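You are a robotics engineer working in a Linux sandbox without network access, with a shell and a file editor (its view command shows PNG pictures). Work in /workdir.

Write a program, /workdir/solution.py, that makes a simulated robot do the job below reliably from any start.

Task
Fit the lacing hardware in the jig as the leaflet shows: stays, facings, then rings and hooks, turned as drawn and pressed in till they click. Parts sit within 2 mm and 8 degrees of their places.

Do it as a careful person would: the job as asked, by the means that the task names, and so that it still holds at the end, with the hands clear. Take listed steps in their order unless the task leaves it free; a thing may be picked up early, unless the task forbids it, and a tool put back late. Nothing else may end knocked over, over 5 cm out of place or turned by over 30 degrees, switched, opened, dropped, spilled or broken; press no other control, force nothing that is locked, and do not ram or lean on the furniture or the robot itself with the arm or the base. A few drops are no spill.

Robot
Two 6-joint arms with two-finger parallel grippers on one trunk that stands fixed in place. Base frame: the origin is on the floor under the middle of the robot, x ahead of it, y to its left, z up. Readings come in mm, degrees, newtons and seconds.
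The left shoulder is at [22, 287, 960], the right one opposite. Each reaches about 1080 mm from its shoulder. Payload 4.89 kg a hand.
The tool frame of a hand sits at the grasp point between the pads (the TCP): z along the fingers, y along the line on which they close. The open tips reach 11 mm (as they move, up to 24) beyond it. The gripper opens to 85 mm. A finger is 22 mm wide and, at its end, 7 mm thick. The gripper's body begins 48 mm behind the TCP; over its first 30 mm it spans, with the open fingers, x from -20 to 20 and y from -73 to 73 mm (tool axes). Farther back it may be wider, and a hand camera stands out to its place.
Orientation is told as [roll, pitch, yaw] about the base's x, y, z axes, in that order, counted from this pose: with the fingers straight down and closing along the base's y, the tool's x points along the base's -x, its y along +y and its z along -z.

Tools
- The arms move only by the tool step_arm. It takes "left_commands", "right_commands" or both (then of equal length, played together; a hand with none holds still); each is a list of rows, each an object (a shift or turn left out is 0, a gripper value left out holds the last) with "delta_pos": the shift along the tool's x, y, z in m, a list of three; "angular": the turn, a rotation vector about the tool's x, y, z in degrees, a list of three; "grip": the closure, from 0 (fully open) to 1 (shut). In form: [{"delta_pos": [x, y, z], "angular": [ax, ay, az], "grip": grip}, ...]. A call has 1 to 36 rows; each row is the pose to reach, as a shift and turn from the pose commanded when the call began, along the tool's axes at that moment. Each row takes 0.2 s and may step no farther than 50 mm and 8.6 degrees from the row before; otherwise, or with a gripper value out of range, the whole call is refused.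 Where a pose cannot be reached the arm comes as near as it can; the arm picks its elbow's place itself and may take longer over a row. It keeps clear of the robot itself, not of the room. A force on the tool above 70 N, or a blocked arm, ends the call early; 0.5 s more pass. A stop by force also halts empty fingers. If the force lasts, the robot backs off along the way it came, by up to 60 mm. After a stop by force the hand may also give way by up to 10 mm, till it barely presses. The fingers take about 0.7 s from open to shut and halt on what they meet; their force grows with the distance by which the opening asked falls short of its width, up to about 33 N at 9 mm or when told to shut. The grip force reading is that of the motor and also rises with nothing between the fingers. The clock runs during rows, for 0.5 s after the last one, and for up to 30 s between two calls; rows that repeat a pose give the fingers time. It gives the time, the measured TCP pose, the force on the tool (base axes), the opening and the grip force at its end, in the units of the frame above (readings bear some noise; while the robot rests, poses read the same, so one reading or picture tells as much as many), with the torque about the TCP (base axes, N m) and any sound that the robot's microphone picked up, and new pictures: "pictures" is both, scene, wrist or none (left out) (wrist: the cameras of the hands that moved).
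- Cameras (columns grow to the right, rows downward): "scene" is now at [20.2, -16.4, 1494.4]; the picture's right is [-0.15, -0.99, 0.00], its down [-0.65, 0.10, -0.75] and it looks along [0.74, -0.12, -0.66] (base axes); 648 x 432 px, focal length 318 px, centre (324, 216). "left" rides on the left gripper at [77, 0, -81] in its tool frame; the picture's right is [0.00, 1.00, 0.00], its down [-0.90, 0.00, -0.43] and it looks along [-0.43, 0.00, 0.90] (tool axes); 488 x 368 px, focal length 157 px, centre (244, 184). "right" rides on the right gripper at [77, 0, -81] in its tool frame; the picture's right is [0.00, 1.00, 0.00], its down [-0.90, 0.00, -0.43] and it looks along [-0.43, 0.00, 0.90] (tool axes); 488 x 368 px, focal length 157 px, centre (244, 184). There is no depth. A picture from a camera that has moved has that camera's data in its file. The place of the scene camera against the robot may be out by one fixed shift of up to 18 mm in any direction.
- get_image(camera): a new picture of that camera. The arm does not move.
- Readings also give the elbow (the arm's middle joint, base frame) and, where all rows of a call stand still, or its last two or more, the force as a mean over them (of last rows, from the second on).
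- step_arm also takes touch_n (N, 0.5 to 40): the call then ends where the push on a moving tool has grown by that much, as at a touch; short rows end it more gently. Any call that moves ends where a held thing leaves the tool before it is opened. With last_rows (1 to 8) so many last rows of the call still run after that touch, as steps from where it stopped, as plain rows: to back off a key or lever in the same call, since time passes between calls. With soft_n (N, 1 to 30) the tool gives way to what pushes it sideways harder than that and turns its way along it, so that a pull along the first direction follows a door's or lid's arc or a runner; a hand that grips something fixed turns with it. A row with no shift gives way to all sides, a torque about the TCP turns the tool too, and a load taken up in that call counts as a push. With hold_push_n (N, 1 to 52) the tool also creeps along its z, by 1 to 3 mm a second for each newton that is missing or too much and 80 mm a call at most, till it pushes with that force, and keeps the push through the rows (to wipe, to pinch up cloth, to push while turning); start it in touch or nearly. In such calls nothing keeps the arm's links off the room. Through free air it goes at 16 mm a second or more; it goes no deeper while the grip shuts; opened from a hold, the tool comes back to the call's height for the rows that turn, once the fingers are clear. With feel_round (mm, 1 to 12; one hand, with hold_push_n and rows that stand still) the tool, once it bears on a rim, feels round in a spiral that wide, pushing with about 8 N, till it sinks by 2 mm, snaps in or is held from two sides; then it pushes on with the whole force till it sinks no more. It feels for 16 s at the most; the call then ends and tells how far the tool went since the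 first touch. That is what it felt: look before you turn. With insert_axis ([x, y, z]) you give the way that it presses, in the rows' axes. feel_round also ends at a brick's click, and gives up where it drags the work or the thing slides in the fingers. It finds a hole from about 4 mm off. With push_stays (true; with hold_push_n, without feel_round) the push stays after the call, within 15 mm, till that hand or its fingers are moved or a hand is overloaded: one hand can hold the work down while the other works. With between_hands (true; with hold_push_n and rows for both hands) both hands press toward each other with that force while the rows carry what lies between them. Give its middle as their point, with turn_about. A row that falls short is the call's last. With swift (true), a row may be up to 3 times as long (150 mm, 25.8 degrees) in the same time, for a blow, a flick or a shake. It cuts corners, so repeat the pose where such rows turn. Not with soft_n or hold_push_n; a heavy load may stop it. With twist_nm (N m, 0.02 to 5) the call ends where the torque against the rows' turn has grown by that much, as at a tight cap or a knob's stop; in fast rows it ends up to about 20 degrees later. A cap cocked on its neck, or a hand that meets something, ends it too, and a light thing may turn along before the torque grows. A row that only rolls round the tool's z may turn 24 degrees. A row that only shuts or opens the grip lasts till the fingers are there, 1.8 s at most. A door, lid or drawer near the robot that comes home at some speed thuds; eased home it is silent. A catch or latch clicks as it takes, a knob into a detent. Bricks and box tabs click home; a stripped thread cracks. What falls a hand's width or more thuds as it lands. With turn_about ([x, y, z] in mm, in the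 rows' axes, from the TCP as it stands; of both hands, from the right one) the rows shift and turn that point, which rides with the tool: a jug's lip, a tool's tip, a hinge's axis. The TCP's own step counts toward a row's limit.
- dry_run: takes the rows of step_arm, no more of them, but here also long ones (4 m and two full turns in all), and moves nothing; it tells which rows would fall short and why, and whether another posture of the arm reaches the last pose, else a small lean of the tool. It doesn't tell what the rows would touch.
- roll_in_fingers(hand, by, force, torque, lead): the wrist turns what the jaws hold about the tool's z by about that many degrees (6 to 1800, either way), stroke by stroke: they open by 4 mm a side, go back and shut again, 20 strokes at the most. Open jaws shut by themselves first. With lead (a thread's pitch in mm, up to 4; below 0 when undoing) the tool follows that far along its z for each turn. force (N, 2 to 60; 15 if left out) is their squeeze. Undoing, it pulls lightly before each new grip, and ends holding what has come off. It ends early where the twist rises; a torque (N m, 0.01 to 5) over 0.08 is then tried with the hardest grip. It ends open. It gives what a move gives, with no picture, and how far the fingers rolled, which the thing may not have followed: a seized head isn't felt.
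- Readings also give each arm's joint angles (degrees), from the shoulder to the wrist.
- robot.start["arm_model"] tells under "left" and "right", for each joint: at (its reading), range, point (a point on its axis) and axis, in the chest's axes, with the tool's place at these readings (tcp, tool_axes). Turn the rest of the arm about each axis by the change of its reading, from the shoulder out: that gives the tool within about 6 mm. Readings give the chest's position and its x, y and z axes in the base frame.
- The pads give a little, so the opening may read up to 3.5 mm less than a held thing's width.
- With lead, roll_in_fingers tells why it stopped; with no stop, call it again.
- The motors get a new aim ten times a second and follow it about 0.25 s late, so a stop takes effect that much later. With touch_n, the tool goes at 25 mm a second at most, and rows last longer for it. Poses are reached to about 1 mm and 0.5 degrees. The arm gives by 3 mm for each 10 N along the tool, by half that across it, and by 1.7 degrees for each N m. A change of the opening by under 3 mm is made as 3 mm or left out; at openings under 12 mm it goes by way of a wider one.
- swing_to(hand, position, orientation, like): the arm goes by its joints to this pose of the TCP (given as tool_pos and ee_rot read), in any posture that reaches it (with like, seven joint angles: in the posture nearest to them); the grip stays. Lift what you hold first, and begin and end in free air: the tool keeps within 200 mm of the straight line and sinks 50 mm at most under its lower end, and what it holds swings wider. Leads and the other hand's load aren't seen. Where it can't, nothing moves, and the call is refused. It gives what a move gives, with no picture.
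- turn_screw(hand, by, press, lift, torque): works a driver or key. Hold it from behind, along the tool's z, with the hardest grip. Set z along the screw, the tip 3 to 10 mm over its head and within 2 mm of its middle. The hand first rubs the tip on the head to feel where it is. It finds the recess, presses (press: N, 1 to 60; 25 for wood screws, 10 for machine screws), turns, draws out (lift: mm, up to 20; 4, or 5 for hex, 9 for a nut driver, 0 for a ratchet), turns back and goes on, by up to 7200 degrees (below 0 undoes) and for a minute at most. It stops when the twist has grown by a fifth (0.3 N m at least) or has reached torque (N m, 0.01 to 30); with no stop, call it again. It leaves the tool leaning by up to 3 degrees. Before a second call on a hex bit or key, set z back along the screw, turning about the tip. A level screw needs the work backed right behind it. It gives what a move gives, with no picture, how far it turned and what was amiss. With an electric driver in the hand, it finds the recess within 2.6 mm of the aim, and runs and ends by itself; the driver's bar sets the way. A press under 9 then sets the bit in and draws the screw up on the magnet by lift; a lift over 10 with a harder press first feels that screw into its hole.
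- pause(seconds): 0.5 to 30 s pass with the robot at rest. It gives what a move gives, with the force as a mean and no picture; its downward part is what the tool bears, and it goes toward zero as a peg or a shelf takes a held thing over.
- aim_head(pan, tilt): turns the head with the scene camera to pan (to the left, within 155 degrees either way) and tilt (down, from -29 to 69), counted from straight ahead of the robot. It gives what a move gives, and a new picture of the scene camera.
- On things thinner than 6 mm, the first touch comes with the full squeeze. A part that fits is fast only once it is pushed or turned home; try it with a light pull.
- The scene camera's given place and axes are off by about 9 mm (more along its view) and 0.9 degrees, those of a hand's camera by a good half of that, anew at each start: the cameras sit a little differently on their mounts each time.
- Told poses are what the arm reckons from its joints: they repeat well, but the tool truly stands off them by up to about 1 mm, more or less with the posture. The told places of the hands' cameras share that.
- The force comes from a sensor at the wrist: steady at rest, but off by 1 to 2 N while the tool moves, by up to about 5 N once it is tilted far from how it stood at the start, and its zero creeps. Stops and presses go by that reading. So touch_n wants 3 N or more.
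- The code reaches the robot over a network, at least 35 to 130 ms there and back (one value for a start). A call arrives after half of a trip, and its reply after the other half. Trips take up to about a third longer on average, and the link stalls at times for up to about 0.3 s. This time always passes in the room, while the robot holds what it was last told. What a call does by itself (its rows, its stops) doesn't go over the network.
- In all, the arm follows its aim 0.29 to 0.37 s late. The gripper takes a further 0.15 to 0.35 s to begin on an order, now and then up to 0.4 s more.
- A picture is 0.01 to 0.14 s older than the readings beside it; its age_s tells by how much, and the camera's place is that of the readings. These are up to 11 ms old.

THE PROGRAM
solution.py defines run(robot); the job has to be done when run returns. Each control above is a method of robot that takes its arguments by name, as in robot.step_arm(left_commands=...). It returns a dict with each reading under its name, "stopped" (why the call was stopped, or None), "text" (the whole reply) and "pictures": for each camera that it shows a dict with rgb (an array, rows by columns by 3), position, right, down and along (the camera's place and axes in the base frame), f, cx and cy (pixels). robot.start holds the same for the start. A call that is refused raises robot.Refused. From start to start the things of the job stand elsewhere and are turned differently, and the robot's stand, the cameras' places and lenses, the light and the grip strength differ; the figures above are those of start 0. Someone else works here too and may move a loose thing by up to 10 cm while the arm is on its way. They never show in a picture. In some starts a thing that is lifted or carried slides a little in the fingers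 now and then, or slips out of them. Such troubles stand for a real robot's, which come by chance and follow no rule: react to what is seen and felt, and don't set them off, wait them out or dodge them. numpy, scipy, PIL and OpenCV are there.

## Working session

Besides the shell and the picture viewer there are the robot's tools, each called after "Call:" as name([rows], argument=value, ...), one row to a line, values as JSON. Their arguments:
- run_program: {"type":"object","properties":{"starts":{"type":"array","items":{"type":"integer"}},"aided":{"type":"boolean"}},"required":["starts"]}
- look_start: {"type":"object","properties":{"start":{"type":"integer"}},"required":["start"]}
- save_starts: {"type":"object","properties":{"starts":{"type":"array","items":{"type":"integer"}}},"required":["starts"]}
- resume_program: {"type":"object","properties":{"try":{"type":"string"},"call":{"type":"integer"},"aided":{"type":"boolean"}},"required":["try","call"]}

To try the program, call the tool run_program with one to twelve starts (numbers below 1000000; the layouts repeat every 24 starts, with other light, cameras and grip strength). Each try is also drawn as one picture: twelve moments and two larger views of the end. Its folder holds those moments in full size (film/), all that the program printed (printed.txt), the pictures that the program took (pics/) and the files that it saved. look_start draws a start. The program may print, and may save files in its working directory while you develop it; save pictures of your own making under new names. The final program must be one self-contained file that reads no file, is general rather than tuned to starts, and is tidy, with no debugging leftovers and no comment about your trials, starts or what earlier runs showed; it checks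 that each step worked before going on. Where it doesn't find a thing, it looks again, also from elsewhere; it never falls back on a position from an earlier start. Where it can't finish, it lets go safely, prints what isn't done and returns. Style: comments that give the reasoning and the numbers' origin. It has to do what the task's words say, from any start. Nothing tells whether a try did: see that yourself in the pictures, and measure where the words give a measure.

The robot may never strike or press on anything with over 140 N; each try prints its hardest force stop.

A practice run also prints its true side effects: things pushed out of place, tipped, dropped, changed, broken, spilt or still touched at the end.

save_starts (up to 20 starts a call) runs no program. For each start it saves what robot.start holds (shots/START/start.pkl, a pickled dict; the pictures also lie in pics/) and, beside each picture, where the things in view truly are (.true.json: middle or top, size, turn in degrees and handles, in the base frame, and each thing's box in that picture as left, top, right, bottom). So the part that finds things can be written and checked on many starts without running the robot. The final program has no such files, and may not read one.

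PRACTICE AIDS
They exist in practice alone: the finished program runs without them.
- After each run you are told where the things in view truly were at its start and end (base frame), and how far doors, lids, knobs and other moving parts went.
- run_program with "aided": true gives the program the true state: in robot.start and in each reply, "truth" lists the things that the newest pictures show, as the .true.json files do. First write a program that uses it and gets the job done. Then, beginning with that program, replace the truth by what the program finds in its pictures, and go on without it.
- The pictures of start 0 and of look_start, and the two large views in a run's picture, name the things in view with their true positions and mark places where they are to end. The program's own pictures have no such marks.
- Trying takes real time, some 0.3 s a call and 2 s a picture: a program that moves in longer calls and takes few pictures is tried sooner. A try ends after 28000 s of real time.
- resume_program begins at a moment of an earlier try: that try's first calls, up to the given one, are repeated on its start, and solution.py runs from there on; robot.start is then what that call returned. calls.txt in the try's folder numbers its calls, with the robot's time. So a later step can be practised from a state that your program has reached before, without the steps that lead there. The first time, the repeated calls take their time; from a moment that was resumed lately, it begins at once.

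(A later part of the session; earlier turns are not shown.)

Call:
run_program(starts=[20,36,37,39,41,42,44,45,62,64], aided=true)

```text
start 20: the program ran to its end; ended at 2970 s after 890 calls; force stops 0; side effects: none; picture: runs/038_start20/film.png
truly, at the start (base frame, mm): white backing stay middle [798.0, 221.0, 777.0], turned -90.0 degrees; leather facing middle [749.0, 221.0, 777.0], turned -90.0 degrees; white backing stay middle [866.0, 221.0, 777.0], turned 90.0 degrees; leather facing middle [915.0, 221.0, 777.0], turned 90.0 degrees; brass lace ring middle [767.0, -185.0, 778.0], turned -90.0 degrees; brass lace ring middle [726.0, -119.0, 767.0], turned -72.0 degrees; brass lace ring middle [767.0, -257.0, 778.0], turned -90.0 degrees; brass lace ring middle [767.0, -293.0, 778.0], turned -90.0 degrees; brass lace ring middle [808.0, -324.0, 768.0], turned -165.0 degrees; brass lace ring middle [884.0, -342.0, 768.0], turned 63.0 degrees; brass lace ring middle [812.0, -257.0, 778.0], turned -90.0 degrees; silver speed hook middle [850.0, -221.0, 779.0], turned -90.0 degrees; silver speed hook middle [849.0, -152.0, 774.0], turned -41.0 degrees; black locking hook middle [793.0, -355.0, 767.0], turned -52.0 degrees; black locking hook middle [734.0, -67.0, 775.0], turned 76.0 degrees; hardware kit board middle [832.0, 5.0, 769.0], turned -90.0 degrees
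truly, at the end (base frame, mm): leather facing middle [790.0, -21.0, 788.0], turned -90.0 degrees; white backing stay middle [875.0, -21.0, 785.0], turned 90.0 degrees; leather facing middle [875.0, -21.0, 788.0], turned 90.0 degrees; brass lace ring middle [857.0, -8.0, 789.0], turned 90.0 degrees; brass lace ring middle [857.0, 16.0, 789.0], turned 91.0 degrees; silver speed hook middle [867.0, -80.0, 790.0], turned 90.0 degrees; silver speed hook middle [865.0, -56.0, 790.0], turned 89.0 degrees; silver speed hook middle [794.0, -104.0, 790.0], turned -89.0 degrees; silver speed hook middle [798.0, -80.0, 790.0], turned -90.0 degrees; black locking hook middle [864.0, -32.0, 791.0], turned 89.0 degrees
truly, parts that move: boot tongue turns from 0 (shut) to 75 (open) degrees: -0 at the start, -0 to -0 on the way, -0 at the end; detector switch slides from 0 (shut) to 16 (open) mm: 0 at the start, 0 to 0 on the way, 0 at the end; boot tongue turns from 0 (shut) to 75 (open) degrees: -0 at the start, -0 to -0 on the way, -0 at the end; boot tongue turns from 0 (shut) to 75 (open) degrees: -0 at the start, -0 to -0 on the way, -0 at the end; count key slides from 0 (shut) to 6 (open) mm: -0 at the start, -0 to -0 on the way, -0 at the end; zero key slides from 0 (shut) to 6 (open) mm: -0 at the start, -0 to -0 on the way, -0 at the end
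END fitted 16 laid 4 sim 2970 real 4397 cpu 482 mem 282

start 36: the program ran to its end; ended at 2332 s after 718 calls; force stops 0; side effects: none; picture: runs/038_start36/film.png
truly, at the start (base frame, mm): white backing stay middle [698.0, 271.0, 777.0], turned -90.0 degrees; leather facing middle [649.0, 271.0, 777.0], turned -90.0 degrees; white backing stay middle [766.0, 271.0, 777.0], turned 90.0 degrees; leather facing middle [815.0, 271.0, 777.0], turned 90.0 degrees; brass lace ring middle [855.0, -131.0, 768.0], turned -10.0 degrees; brass lace ring middle [667.0, -171.0, 778.0], turned -90.0 degrees; brass lace ring middle [618.0, 27.0, 765.0], turned -38.0 degrees; brass lace ring middle [795.0, -178.0, 778.0], turned 180.0 degrees; brass lace ring middle [681.0, -294.0, 765.0], turned -132.0 degrees; brass lace ring middle [712.0, -207.0, 778.0], turned -90.0 degrees; brass lace ring middle [642.0, -209.0, 778.0], turned -78.0 degrees; silver speed hook middle [831.0, 50.0, 774.0], turned -139.0 degrees; silver speed hook middle [750.0, -171.0, 779.0], turned -90.0 degrees; silver speed hook middle [843.0, -63.0, 769.0], turned 16.0 degrees; silver speed hook middle [764.0, -286.0, 769.0], turned -66.0 degrees; silver speed hook middle [792.0, -285.0, 766.0], turned 166.0 degrees
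truly, at the end (base frame, mm): white backing stay middle [690.0, 29.0, 785.0], turned -90.0 degrees; leather facing middle [690.0, 29.0, 788.0], turned -90.0 degrees; leather facing middle [775.0, 29.0, 788.0], turned 90.0 degrees; brass lace ring middle [708.0, 114.0, 789.0], turned -90.0 degrees; brass lace ring middle [708.0, 66.0, 789.0], turned -89.0 degrees; brass lace ring middle [708.0, 42.0, 789.0], turned -90.0 degrees; brass lace ring middle [708.0, 90.0, 789.0], turned -89.0 degrees; silver speed hook middle [693.0, -54.0, 790.0], turned -90.0 degrees; black locking hook middle [764.0, 18.0, 791.0], turned 90.0 degrees; black locking hook middle [701.0, 18.0, 791.0], turned -90.0 degrees; leaflet middle [723.0, 613.0, 893.0], turned -90.0 degrees
truly, parts that move: boot tongue turns from 0 (shut) to 75 (open) degrees: -0 at the start, -0 to -0 on the way, -0 at the end; detector switch slides from 0 (shut) to 16 (open) mm: 0 at the start, 0 to 0 on the way, 0 at the end; zero key slides from 0 (shut) to 6 (open) mm: -0 at the start, -0 to -0 on the way, -0 at the end; count key slides from 0 (shut) to 6 (open) mm: -0 at the start, -0 to -0 on the way, -0 at the end; boot tongue turns from 0 (shut) to 75 (open) degrees: -0 at the start, -0 to -0 on the way, -0 at the end; boot tongue turns from 0 (shut) to 75 (open) degrees: -0 at the start, -0 to -0 on the way, -0 at the end; boot tongue turns from 0 (shut) to 73 (open) degrees: -0 at the start, -0 to -0 on the way, -0 at the end
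END fitted 16 laid 4 sim 2332 real 3731 cpu 338 mem 285

start 37: the program ran to its end; ended at 4213 s after 1246 calls; force stops 0; side effects: none; picture: runs/038_start37/film.png
truly, at the start (base frame, mm): white backing stay middle [748.0, 321.0, 777.0], turned -90.0 degrees; leather facing middle [699.0, 321.0, 777.0], turned -90.0 degrees; white backing stay middle [816.0, 321.0, 777.0], turned 90.0 degrees; leather facing middle [865.0, 321.0, 777.0], turned 90.0 degrees; brass lace ring middle [717.0, -85.0, 778.0], turned -90.0 degrees; brass lace ring middle [717.0, -121.0, 778.0], turned -90.0 degrees; brass lace ring middle [661.0, -220.0, 769.0], turned -51.0 degrees; brass lace ring middle [841.0, -232.0, 765.0], turned -54.0 degrees; brass lace ring middle [887.0, 24.0, 768.0], turned 121.0 degrees; brass lace ring middle [686.0, 26.0, 768.0], turned -114.0 degrees; brass lace ring middle [903.0, -235.0, 768.0], turned -22.0 degrees; brass lace ring middle [807.0, -123.0, 778.0], turned -110.0 degrees; silver speed hook middle [760.0, -247.0, 766.0], turned -34.0 degrees; silver speed hook middle [758.0, -55.0, 774.0], turned 80.0 degrees; silver speed hook middle [677.0, 101.0, 770.0], turned -176.0 degrees; silver speed hook middle [845.0, -157.0, 779.0], turned -54.0 degrees
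truly, at the end (base frame, mm): leather facing middle [742.0, 45.0, 788.0], turned -92.0 degrees; white backing stay middle [826.0, 43.0, 785.0], turned 88.0 degrees; leather facing middle [850.0, 81.0, 789.0], turned 86.0 degrees; brass lace ring middle [809.0, 81.0, 789.0], turned 87.0 degrees; brass lace ring middle [762.0, 130.0, 789.0], turned -91.0 degrees; black locking hook middle [753.0, 34.0, 791.0], turned -92.0 degrees
truly, parts that move: boot tongue turns from 0 (shut) to 75 (open) degrees: -0 at the start, -0 to -0 on the way, -0 at the end; detector switch slides from 0 (shut) to 16 (open) mm: 0 at the start, 0 to 0 on the way, 0 at the end; count key slides from 0 (shut) to 6 (open) mm: -0 at the start, -0 to -0 on the way, -0 at the end; zero key slides from 0 (shut) to 6 (open) mm: -0 at the start, -0 to -0 on the way, -0 at the end; boot tongue turns from 0 (shut) to 75 (open) degrees: -0 at the start, -0 to -0 on the way, -0 at the end; boot tongue turns from 0 (shut) to 73 (open) degrees: -0 at the start, -0 to -0 on the way, -0 at the end; boot tongue turns from 0 (shut) to 75 (open) degrees: -0 at the start, -0 to -0 on the way, -0 at the end
END fitted 16 laid 4 sim 4213 real 6206 cpu 731 mem 298

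start 39: the program ran to its end; ended at 2881 s after 914 calls; force stops 0; side effects: none; picture: runs/038_start39/film.png
truly, at the start (base frame, mm): white backing stay middle [798.0, 171.0, 777.0], turned -90.0 degrees; leather facing middle [749.0, 171.0, 777.0], turned -90.0 degrees; white backing stay middle [866.0, 171.0, 777.0], turned 90.0 degrees; leather facing middle [915.0, 171.0, 777.0], turned 90.0 degrees; brass lace ring middle [767.0, -307.0, 778.0], turned -90.0 degrees; brass lace ring middle [722.0, -316.0, 767.0], turned -83.0 degrees; brass lace ring middle [704.0, -140.0, 768.0], turned 172.0 degrees; brass lace ring middle [742.0, -265.0, 778.0], turned -66.0 degrees; brass lace ring middle [792.0, -379.0, 768.0], turned 16.0 degrees; silver speed hook middle [722.0, -223.0, 769.0], turned 130.0 degrees; silver speed hook middle [714.0, -354.0, 766.0], turned 148.0 degrees; black locking hook middle [713.0, -161.0, 767.0], turned 96.0 degrees
truly, at the end (base frame, mm): leather facing middle [790.0, -71.0, 788.0], turned -90.0 degrees; white backing stay middle [875.0, -71.0, 785.0], turned 90.0 degrees; leather facing middle [875.0, -71.0, 788.0], turned 90.0 degrees; brass lace ring middle [808.0, -10.0, 789.0], turned -90.0 degrees; brass lace ring middle [857.0, -34.0, 789.0], turned 90.0 degrees; brass lace ring middle [857.0, -10.0, 789.0], turned 90.0 degrees; silver speed hook middle [800.0, -106.0, 790.0], turned -90.0 degrees; silver speed hook middle [793.0, -154.0, 790.0], turned -90.0 degrees
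truly, parts that move: detector switch slides from 0 (shut) to 16 (open) mm: 0 at the start, 0 to 0 on the way, 0 at the end; boot tongue turns from 0 (shut) to 75 (open) degrees: -0 at the start, -0 to -0 on the way, -0 at the end; count key slides from 0 (shut) to 6 (open) mm: -0 at the start, -0 to -0 on the way, -0 at the end; zero key slides from 0 (shut) to 6 (open) mm: -0 at the start, -0 to -0 on the way, -0 at the end; boot tongue turns from 0 (shut) to 75 (open) degrees: -0 at the start, -0 to -0 on the way, -0 at the end; boot tongue turns from 0 (shut) to 73 (open) degrees: -0 at the start, -0 to -0 on the way, -0 at the end; boot tongue turns from 0 (shut) to 75 (open) degrees: -0 at the start, -0 to -0 on the way, -0 at the end
END fitted 16 laid 4 sim 2880 real 4218 cpu 388 mem 298

start 41: the program ran to its end; ended at 2179 s after 694 calls; force stops 0; side effects: none; picture: runs/038_start41/film.png
truly, at the start (base frame, mm): white backing stay middle [748.0, 321.0, 777.0], turned -90.0 degrees; leather facing middle [699.0, 321.0, 777.0], turned -90.0 degrees; white backing stay middle [816.0, 321.0, 777.0], turned 90.0 degrees; leather facing middle [865.0, 321.0, 777.0], turned 90.0 degrees; brass lace ring middle [667.0, 124.0, 765.0], turned 62.0 degrees; brass lace ring middle [663.0, 21.0, 768.0], turned 130.0 degrees; brass lace ring middle [666.0, -134.0, 765.0], turned -167.0 degrees; brass lace ring middle [762.0, -85.0, 778.0], turned -90.0 degrees; brass lace ring middle [681.0, -162.0, 769.0], turned -84.0 degrees; brass lace ring middle [653.0, -73.0, 766.0], turned 101.0 degrees; brass lace ring middle [790.0, -250.0, 768.0], turned 173.0 degrees; silver speed hook middle [800.0, -85.0, 779.0], turned -90.0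 degrees; silver speed hook middle [658.0, 48.0, 766.0], turned 156.0 degrees; silver speed hook middle [682.0, -241.0, 766.0], turned 95.0 degrees; black locking hook middle [914.0, -152.0, 767.0], turned -56.0 degrees; black locking hook middle [760.0, -232.0, 770.0], turned 8.0 degrees
truly, at the end (base frame, mm): leather facing middle [739.0, 79.0, 788.0], turned -90.0 degrees; white backing stay middle [825.0, 79.0, 785.0], turned 90.0 degrees; leather facing middle [825.0, 79.0, 788.0], turned 90.0 degrees; brass lace ring middle [758.0, 164.0, 789.0], turned -90.0 degrees; brass lace ring middle [758.0, 140.0, 789.0], turned -90.0 degrees; brass lace ring middle [758.0, 92.0, 789.0], turned -90.0 degrees; silver speed hook middle [815.0, 44.0, 790.0], turned 90.0 degrees; silver speed hook middle [817.0, 20.0, 790.0], turned 91.0 degrees; silver speed hook middle [747.0, 20.0, 790.0], turned -89.0 degrees; silver speed hook middle [750.0, 44.0, 790.0], turned -91.0 degrees; silver speed hook middle [743.0, -4.0, 790.0], turned -90.0 degrees; silver speed hook middle [821.0, -4.0, 790.0], turned 92.0 degrees; black locking hook middle [751.0, 68.0, 791.0], turned -90.0 degrees
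truly, parts that move: zero key slides from 0 (shut) to 6 (open) mm: -0 at the start, -0 to -0 on the way, -0 at the end; count key slides from 0 (shut) to 6 (open) mm: -0 at the start, -0 to -0 on the way, -0 at the end; boot tongue turns from 0 (shut) to 75 (open) degrees: -0 at the start, -0 to -0 on the way, -0 at the end; boot tongue turns from 0 (shut) to 73 (open) degrees: -0 at the start, -0 to -0 on the way, -0 at the end; boot tongue turns from 0 (shut) to 75 (open) degrees: -0 at the start, -0 to -0 on the way, -0 at the end; detector switch slides from 0 (shut) to 16 (open) mm: 0 at the start, 0 to 0 on the way, 0 at the end; boot tongue turns from 0 (shut) to 75 (open) degrees: -0 at the start, -0 to -0 on the way, -0 at the end
END fitted 16 laid 4 sim 2179 real 3520 cpu 257 mem 281

start 42: the program ran to its end; ended at 1923 s after 614 calls; force stops 0; side effects: none; picture: runs/038_start42/film.png
truly, at the start (base frame, mm): white backing stay middle [798.0, 121.0, 777.0], turned -90.0 degrees; leather facing middle [749.0, 121.0, 777.0], turned -90.0 degrees; white backing stay middle [866.0, 121.0, 777.0], turned 90.0 degrees; leather facing middle [915.0, 121.0, 777.0], turned 90.0 degrees; brass lace ring middle [845.0, -397.0, 778.0], turned 133.0 degrees; brass lace ring middle [724.0, -336.0, 769.0], turned 13.0 degrees; brass lace ring middle [731.0, -99.0, 768.0], turned -107.0 degrees; brass lace ring middle [726.0, -273.0, 767.0], turned -132.0 degrees; silver speed hook middle [718.0, -414.0, 766.0], turned 45.0 degrees; silver speed hook middle [739.0, -188.0, 774.0], turned 74.0 degrees; black locking hook middle [895.0, -357.0, 780.0], turned -90.0 degrees; black locking hook middle [895.0, -393.0, 780.0],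 turned -90.0 degrees
truly, at the end (base frame, mm): leather facing middle [790.0, -121.0, 788.0], turned -90.0 degrees; white backing stay middle [875.0, -121.0, 785.0], turned 90.0 degrees; leather facing middle [875.0, -121.0, 788.0], turned 90.0 degrees; brass lace ring middle [808.0, -84.0, 789.0], turned -90.0 degrees; brass lace ring middle [808.0, -36.0, 789.0], turned -89.0 degrees; brass lace ring middle [857.0, -108.0, 789.0], turned 91.0 degrees; brass lace ring middle [857.0, -60.0, 789.0], turned 89.0 degrees; silver speed hook middle [868.0, -180.0, 790.0], turned 90.0 degrees; silver speed hook middle [865.0, -156.0, 790.0], turned 91.0 degrees; silver speed hook middle [872.0, -204.0, 790.0], turned 90.0 degrees
truly, parts that move: count key slides from 0 (shut) to 6 (open) mm: -0 at the start, -0 to -0 on the way, -0 at the end; zero key slides from 0 (shut) to 6 (open) mm: -0 at the start, -0 to -0 on the way, -0 at the end; boot tongue turns from 0 (shut) to 75 (open) degrees: -0 at the start, -0 to -0 on the way, -0 at the end; detector switch slides from 0 (shut) to 16 (open) mm: 0 at the start, 0 to 0 on the way, 0 at the end
END fitted 16 laid 4 sim 1923 real 3313 cpu 220 mem 281

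start 44: the program ran to its end; ended at 2442 s after 763 calls; force stops 0; side effects: none; picture: runs/038_start44/film.png
truly, at the start (base frame, mm): white backing stay middle [798.0, 221.0, 777.0], turned -90.0 degrees; leather facing middle [749.0, 221.0, 777.0], turned -90.0 degrees; white backing stay middle [866.0, 221.0, 777.0], turned 90.0 degrees; leather facing middle [915.0, 221.0, 777.0], turned 90.0 degrees; brass lace ring middle [767.0, -185.0, 778.0], turned -90.0 degrees; brass lace ring middle [726.0, -119.0, 767.0], turned -72.0 degrees; brass lace ring middle [767.0, -257.0, 778.0], turned -90.0 degrees; brass lace ring middle [767.0, -293.0, 778.0], turned -90.0 degrees; brass lace ring middle [808.0, -324.0, 768.0], turned -165.0 degrees; brass lace ring middle [812.0, -257.0, 778.0], turned -90.0 degrees; black locking hook middle [793.0, -355.0, 767.0], turned -52.0 degrees; black locking hook middle [734.0, -67.0, 775.0], turned 76.0 degrees
truly, at the end (base frame, mm): white backing stay middle [790.0, -21.0, 785.0], turned -90.0 degrees; leather facing middle [790.0, -21.0, 788.0], turned -90.0 degrees; white backing stay middle [874.0, -21.0, 785.0], turned 90.0 degrees; leather facing middle [874.0, -21.0, 788.0], turned 90.0 degrees; brass lace ring middle [856.0, 64.0, 789.0], turned 90.0 degrees; brass lace ring middle [856.0, -8.0, 789.0], turned 90.0 degrees; brass lace ring middle [808.0, 40.0, 789.0], turned -90.0 degrees; brass lace ring middle [808.0, 64.0, 789.0], turned -90.0 degrees; brass lace ring middle [856.0, 16.0, 789.0], turned 91.0 degrees; brass lace ring middle [808.0, -8.0, 789.0], turned -90.0 degrees; brass lace ring middle [856.0, 40.0, 789.0], turned 90.0 degrees; brass lace ring middle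 [808.0, 16.0, 789.0], turned -89.0 degrees; silver speed hook middle [867.0, -80.0, 790.0], turned 90.0 degrees; silver speed hook middle [864.0, -56.0, 790.0], turned 90.0 degrees; silver speed hook middle [871.0, -104.0, 790.0], turned 90.0 degrees; silver speed hook middle [797.0, -80.0, 790.0], turned -89.0 degrees
truly, parts that move: zero key slides from 0 (shut) to 6 (open) mm: -0 at the start, -0 to -0 on the way, -0 at the end; boot tongue turns from 0 (shut) to 75 (open) degrees: -0 at the start, -0 to -0 on the way, -0 at the end; detector switch slides from 0 (shut) to 16 (open) mm: 0 at the start, 0 to 0 on the way, 0 at the end; count key slides from 0 (shut) to 6 (open) mm: -0 at the start, -0 to -0 on the way, -0 at the end; boot tongue turns from 0 (shut) to 75 (open) degrees: -0 at the start, -0 to -0 on the way, -0 at the end; boot tongue turns from 0 (shut) to 73 (open) degrees: -0 at the start, -0 to -0 on the way, -0 at the end; boot tongue turns from 0 (shut) to 75 (open) degrees: -0 at the start, -0 to -0 on the way, -0 at the end
END fitted 16 laid 4 sim 2442 real 3779 cpu 303 mem 283

start 45: the program ran to its end; ended at 2684 s after 801 calls; force stops 0; side effects: none; picture: runs/038_start45/film.png
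truly, at the start (base frame, mm): white backing stay middle [748.0, 121.0, 777.0], turned -90.0 degrees; leather facing middle [699.0, 121.0, 777.0], turned -90.0 degrees; white backing stay middle [816.0, 121.0, 777.0], turned 90.0 degrees; leather facing middle [865.0, 121.0, 777.0], turned 90.0 degrees; brass lace ring middle [653.0, -183.0, 769.0], turned 35.0 degrees; brass lace ring middle [852.0, -426.0, 768.0], turned -19.0 degrees; brass lace ring middle [717.0, -357.0, 778.0], turned -90.0 degrees; brass lace ring middle [658.0, -426.0, 768.0], turned -173.0 degrees; brass lace ring middle [665.0, -374.0, 765.0], turned 96.0 degrees; brass lace ring middle [810.0, -442.0, 768.0], turned 147.0 degrees; brass lace ring middle [762.0, -357.0, 778.0], turned -90.0 degrees; brass lace ring middle [742.0, -451.0, 768.0], turned 73.0 degrees; silver speed hook middle [671.0, -254.0, 765.0], turned 171.0 degrees; silver speed hook middle [800.0, -393.0, 779.0], turned -90.0 degrees; silver speed hook middle [684.0, -64.0, 774.0], turned -48.0 degrees; black locking hook middle [924.0, -387.0, 767.0], turned -34.0 degrees
truly, at the end (base frame, mm): white backing stay middle [740.0, -121.0, 785.0], turned -90.0 degrees; leather facing middle [740.0, -121.0, 788.0], turned -90.0 degrees; white backing stay middle [825.0, -121.0, 785.0], turned 90.0 degrees; leather facing middle [825.0, -121.0, 788.0], turned 90.0 degrees; brass lace ring middle [807.0, -36.0, 789.0], turned 90.0 degrees; brass lace ring middle [758.0, -108.0, 789.0], turned -90.0 degrees; brass lace ring middle [758.0, -35.0, 789.0], turned -90.0 degrees; silver speed hook middle [748.0, -180.0, 790.0], turned -89.0 degrees; black locking hook middle [752.0, -132.0, 791.0], turned -89.0 degrees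; leaflet middle [780.0, 470.0, 893.0], turned -90.0 degrees
truly, parts that move: detector switch slides from 0 (shut) to 16 (open) mm: 0 at the start, 0 to 0 on the way, 0 at the end; boot tongue turns from 0 (shut) to 75 (open) degrees: -0 at the start, -0 to -0 on the way, -0 at the end; count key slides from 0 (shut) to 6 (open) mm: -0 at the start, -0 to -0 on the way, -0 at the end; zero key slides from 0 (shut) to 6 (open) mm: -0 at the start, -0 to -0 on the way, -0 at the end; boot tongue turns from 0 (shut) to 73 (open) degrees: -0 at the start, -0 to -0 on the way, -0 at the end; boot tongue turns from 0 (shut) to 75 (open) degrees: -0 at the start, -0 to -0 on the way, -0 at the end; boot tongue turns from 0 (shut) to 75 (open) degrees: -0 at the start, -0 to -0 on the way, -0 at the end
END fitted 16 laid 4 sim 2684 real 4010 cpu 406 mem 284

start 62: the program ran to its end; ended at 2582 s after 809 calls; force stops 0; side effects: none; picture: runs/038_start62/film.png
truly, at the start (base frame, mm): white backing stay middle [748.0, 271.0, 777.0], turned -90.0 degrees; leather facing middle [699.0, 271.0, 777.0], turned -90.0 degrees; white backing stay middle [816.0, 271.0, 777.0], turned 90.0 degrees; leather facing middle [865.0, 271.0, 777.0], turned 90.0 degrees; brass lace ring middle [717.0, -135.0, 778.0], turned -90.0 degrees; brass lace ring middle [683.0, -302.0, 768.0], turned -158.0 degrees; brass lace ring middle [750.0, -284.0, 764.0], turned 84.0 degrees; brass lace ring middle [670.0, -58.0, 765.0], turned -155.0 degrees; brass lace ring middle [762.0, -135.0, 778.0], turned -90.0 degrees; brass lace ring middle [762.0, -171.0, 778.0], turned -90.0 degrees; brass lace ring middle [668.0, -164.0, 768.0], turned 10.0 degrees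; brass lace ring middle [762.0, -243.0, 778.0], turned -90.0 degrees; silver speed hook middle [801.0, -308.0, 766.0], turned -127.0 degrees; silver speed hook middle [678.0, 6.0, 768.0], turned 177.0 degrees; black locking hook middle [845.0, -243.0, 780.0], turned -90.0 degrees; hardware kit board middle [782.0, 55.0, 769.0], turned -90.0 degrees
truly, at the end (base frame, mm): leather facing middle [740.0, 29.0, 788.0], turned -90.0 degrees; white backing stay middle [825.0, 29.0, 785.0], turned 90.0 degrees; leather facing middle [825.0, 29.0, 788.0], turned 90.0 degrees; brass lace ring middle [758.0, 66.0, 789.0], turned -90.0 degrees; brass lace ring middle [758.0, 42.0, 789.0], turned -89.0 degrees; brass lace ring middle [758.0, 90.0, 789.0], turned -90.0 degrees; silver speed hook middle [743.0, -54.0, 790.0], turned -89.0 degrees; silver speed hook middle [818.0, -30.0, 790.0], turned 89.0 degrees; silver speed hook middle [750.0, -6.0, 790.0], turned -88.0 degrees; black locking hook middle [752.0, 18.0, 791.0], turned -90.0 degrees; black locking hook middle [814.0, 18.0, 791.0], turned 89.0 degrees
truly, parts that move: zero key slides from 0 (shut) to 6 (open) mm: -0 at the start, -0 to -0 on the way, -0 at the end; boot tongue turns from 0 (shut) to 75 (open) degrees: -0 at the start, -0 to -0 on the way, -0 at the end; boot tongue turns from 0 (shut) to 73 (open) degrees: -0 at the start, -0 to -0 on the way, -0 at the end; boot tongue turns from 0 (shut) to 75 (open) degrees: -0 at the start, -0 to -0 on the way, -0 at the end; count key slides from 0 (shut) to 6 (open) mm: -0 at the start, -0 to -0 on the way, -0 at the end; detector switch slides from 0 (shut) to 16 (open) mm: 0 at the start, 0 to 0 on the way, 0 at the end; boot tongue turns from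 0 (shut) to 75 (open) degrees: -0 at the start, -0 to -0 on the way, -0 at the end
END fitted 16 laid 4 sim 2582 real 3916 cpu 379 mem 282

start 64: the program ran to its end; ended at 2702 s after 836 calls; force stops 0; side effects: none; picture: runs/038_start64/film.png
truly, at the start (base frame, mm): white backing stay middle [748.0, 321.0, 777.0], turned -90.0 degrees; leather facing middle [699.0, 321.0, 777.0], turned -90.0 degrees; white backing stay middle [816.0, 321.0, 777.0], turned 90.0 degrees; leather facing middle [865.0, 321.0, 777.0], turned 90.0 degrees; brass lace ring middle [659.0, -27.0, 768.0], turned -29.0 degrees; brass lace ring middle [670.0, -167.0, 765.0], turned -149.0 degrees; brass lace ring middle [717.0, -157.0, 778.0], turned -90.0 degrees; brass lace ring middle [798.0, -128.0, 778.0], turned 162.0 degrees; brass lace ring middle [762.0, -85.0, 778.0], turned -90.0 degrees; brass lace ring middle [762.0, -121.0, 778.0], turned -90.0 degrees; brass lace ring middle [773.0, -240.0, 765.0], turned 156.0 degrees; silver speed hook middle [686.0, 71.0, 774.0], turned -105.0 degrees; silver speed hook middle [668.0, -219.0, 766.0], turned -40.0 degrees; silver speed hook middle [662.0, -59.0, 766.0], turned 107.0 degrees; black locking hook middle [890.0, -182.0, 770.0], turned -179.0 degrees; setting jig middle [782.0, 80.0, 778.0], turned -90.0 degrees
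truly, at the end (base frame, mm): leather facing middle [741.0, 79.0, 788.0], turned -90.0 degrees; white backing stay middle [825.0, 79.0, 785.0], turned 90.0 degrees; leather facing middle [825.0, 79.0, 788.0], turned 90.0 degrees; brass lace ring middle [759.0, 92.0, 789.0], turned -89.0 degrees; brass lace ring middle [807.0, 91.0, 789.0], turned 92.0 degrees; silver speed hook middle [751.0, 44.0, 790.0], turned -91.0 degrees; silver speed hook middle [748.0, 20.0, 790.0], turned -89.0 degrees; silver speed hook middle [822.0, -4.0, 790.0], turned 81.0 degrees; silver speed hook middle [744.0, -4.0, 790.0], turned -88.0 degrees; silver speed hook middle [818.0, 20.0, 790.0], turned 90.0 degrees; silver speed hook middle [815.0, 44.0, 790.0], turned 90.0 degrees; black locking hook middle [814.0, 68.0, 791.0], turned 91.0 degrees; black locking hook middle [753.0, 68.0, 791.0], turned -90.0 degrees
truly, parts that move: count key slides from 0 (shut) to 6 (open) mm: -0 at the start, -0 to -0 on the way, -0 at the end; zero key slides from 0 (shut) to 6 (open) mm: -0 at the start, -0 to -0 on the way, -0 at the end; boot tongue turns from 0 (shut) to 75 (open) degrees: -0 at the start, -0 to -0 on the way, -0 at the end; boot tongue turns from 0 (shut) to 75 (open) degrees: -0 at the start, -0 to -0 on the way, -0 at the end; boot tongue turns from 0 (shut) to 75 (open) degrees: -0 at the start, -0 to -0 on the way, -0 at the end; boot tongue turns from 0 (shut) to 73 (open) degrees: -0 at the start, -0 to -0 on the way, -0 at the end
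END fitted 16 laid 4 sim 2702 real 4140 cpu 354 mem 274
```

```bash
cd /workdir && ls && wc -l src/*.py && ls runs | tail -30 && cat lg.sh
```

```text
ba0.py
ba1.py
exp1.py
exp2.py
exp3.py
exp4.py
exp_collect.py
exp_ins.py
exp_strip.py
geo.py
lg.sh
lib0.py
lib1.py
mk.sh
off.py
pe.py
pe0.py
pe1.py
pe2.py
pe3.py
pe4.py
pics
pl.py
runs
shots
solution.py
src
st.py
start0
sv.py
t4.py
t7.py
t9.py
tmp
view.py
   368 src/a_base.py
   297 src/b_hand.py
   223 src/c_parts.py
   122 src/d_find.py
    82 src/d_strip.py
   102 src/dev.py
   300 src/e_plan.py
   597 src/y_job.py
    17 src/z_run.py
  2108 total
034_start73
034_start74
034_start75
034_start77
034_start78
034_start80
034_start81
034_start82
035_start12
035_start13
035_start14
035_start15
035_start16
035_start17
035_start18
035_start19
035_start20
035_start21
036_start20
037_start20
038_start20
038_start36
038_start37
038_start39
038_start41
038_start42
038_start44
038_start45
038_start62
038_start64
#!/bin/bash
# compact log
sed -e 's/array(//g; s/np.float64(\([^)]*\))/\1/g; s/\]), /] /g; s/  */ /g; s/\[ /[/g' runs/$1/log.txt | grep -v '^ *[~^]*$' | grep -v '^ r = f(self' | grep -v 'in g$' | grep -v '^left_\|^right_' | cut -c1-${2:-210}
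```

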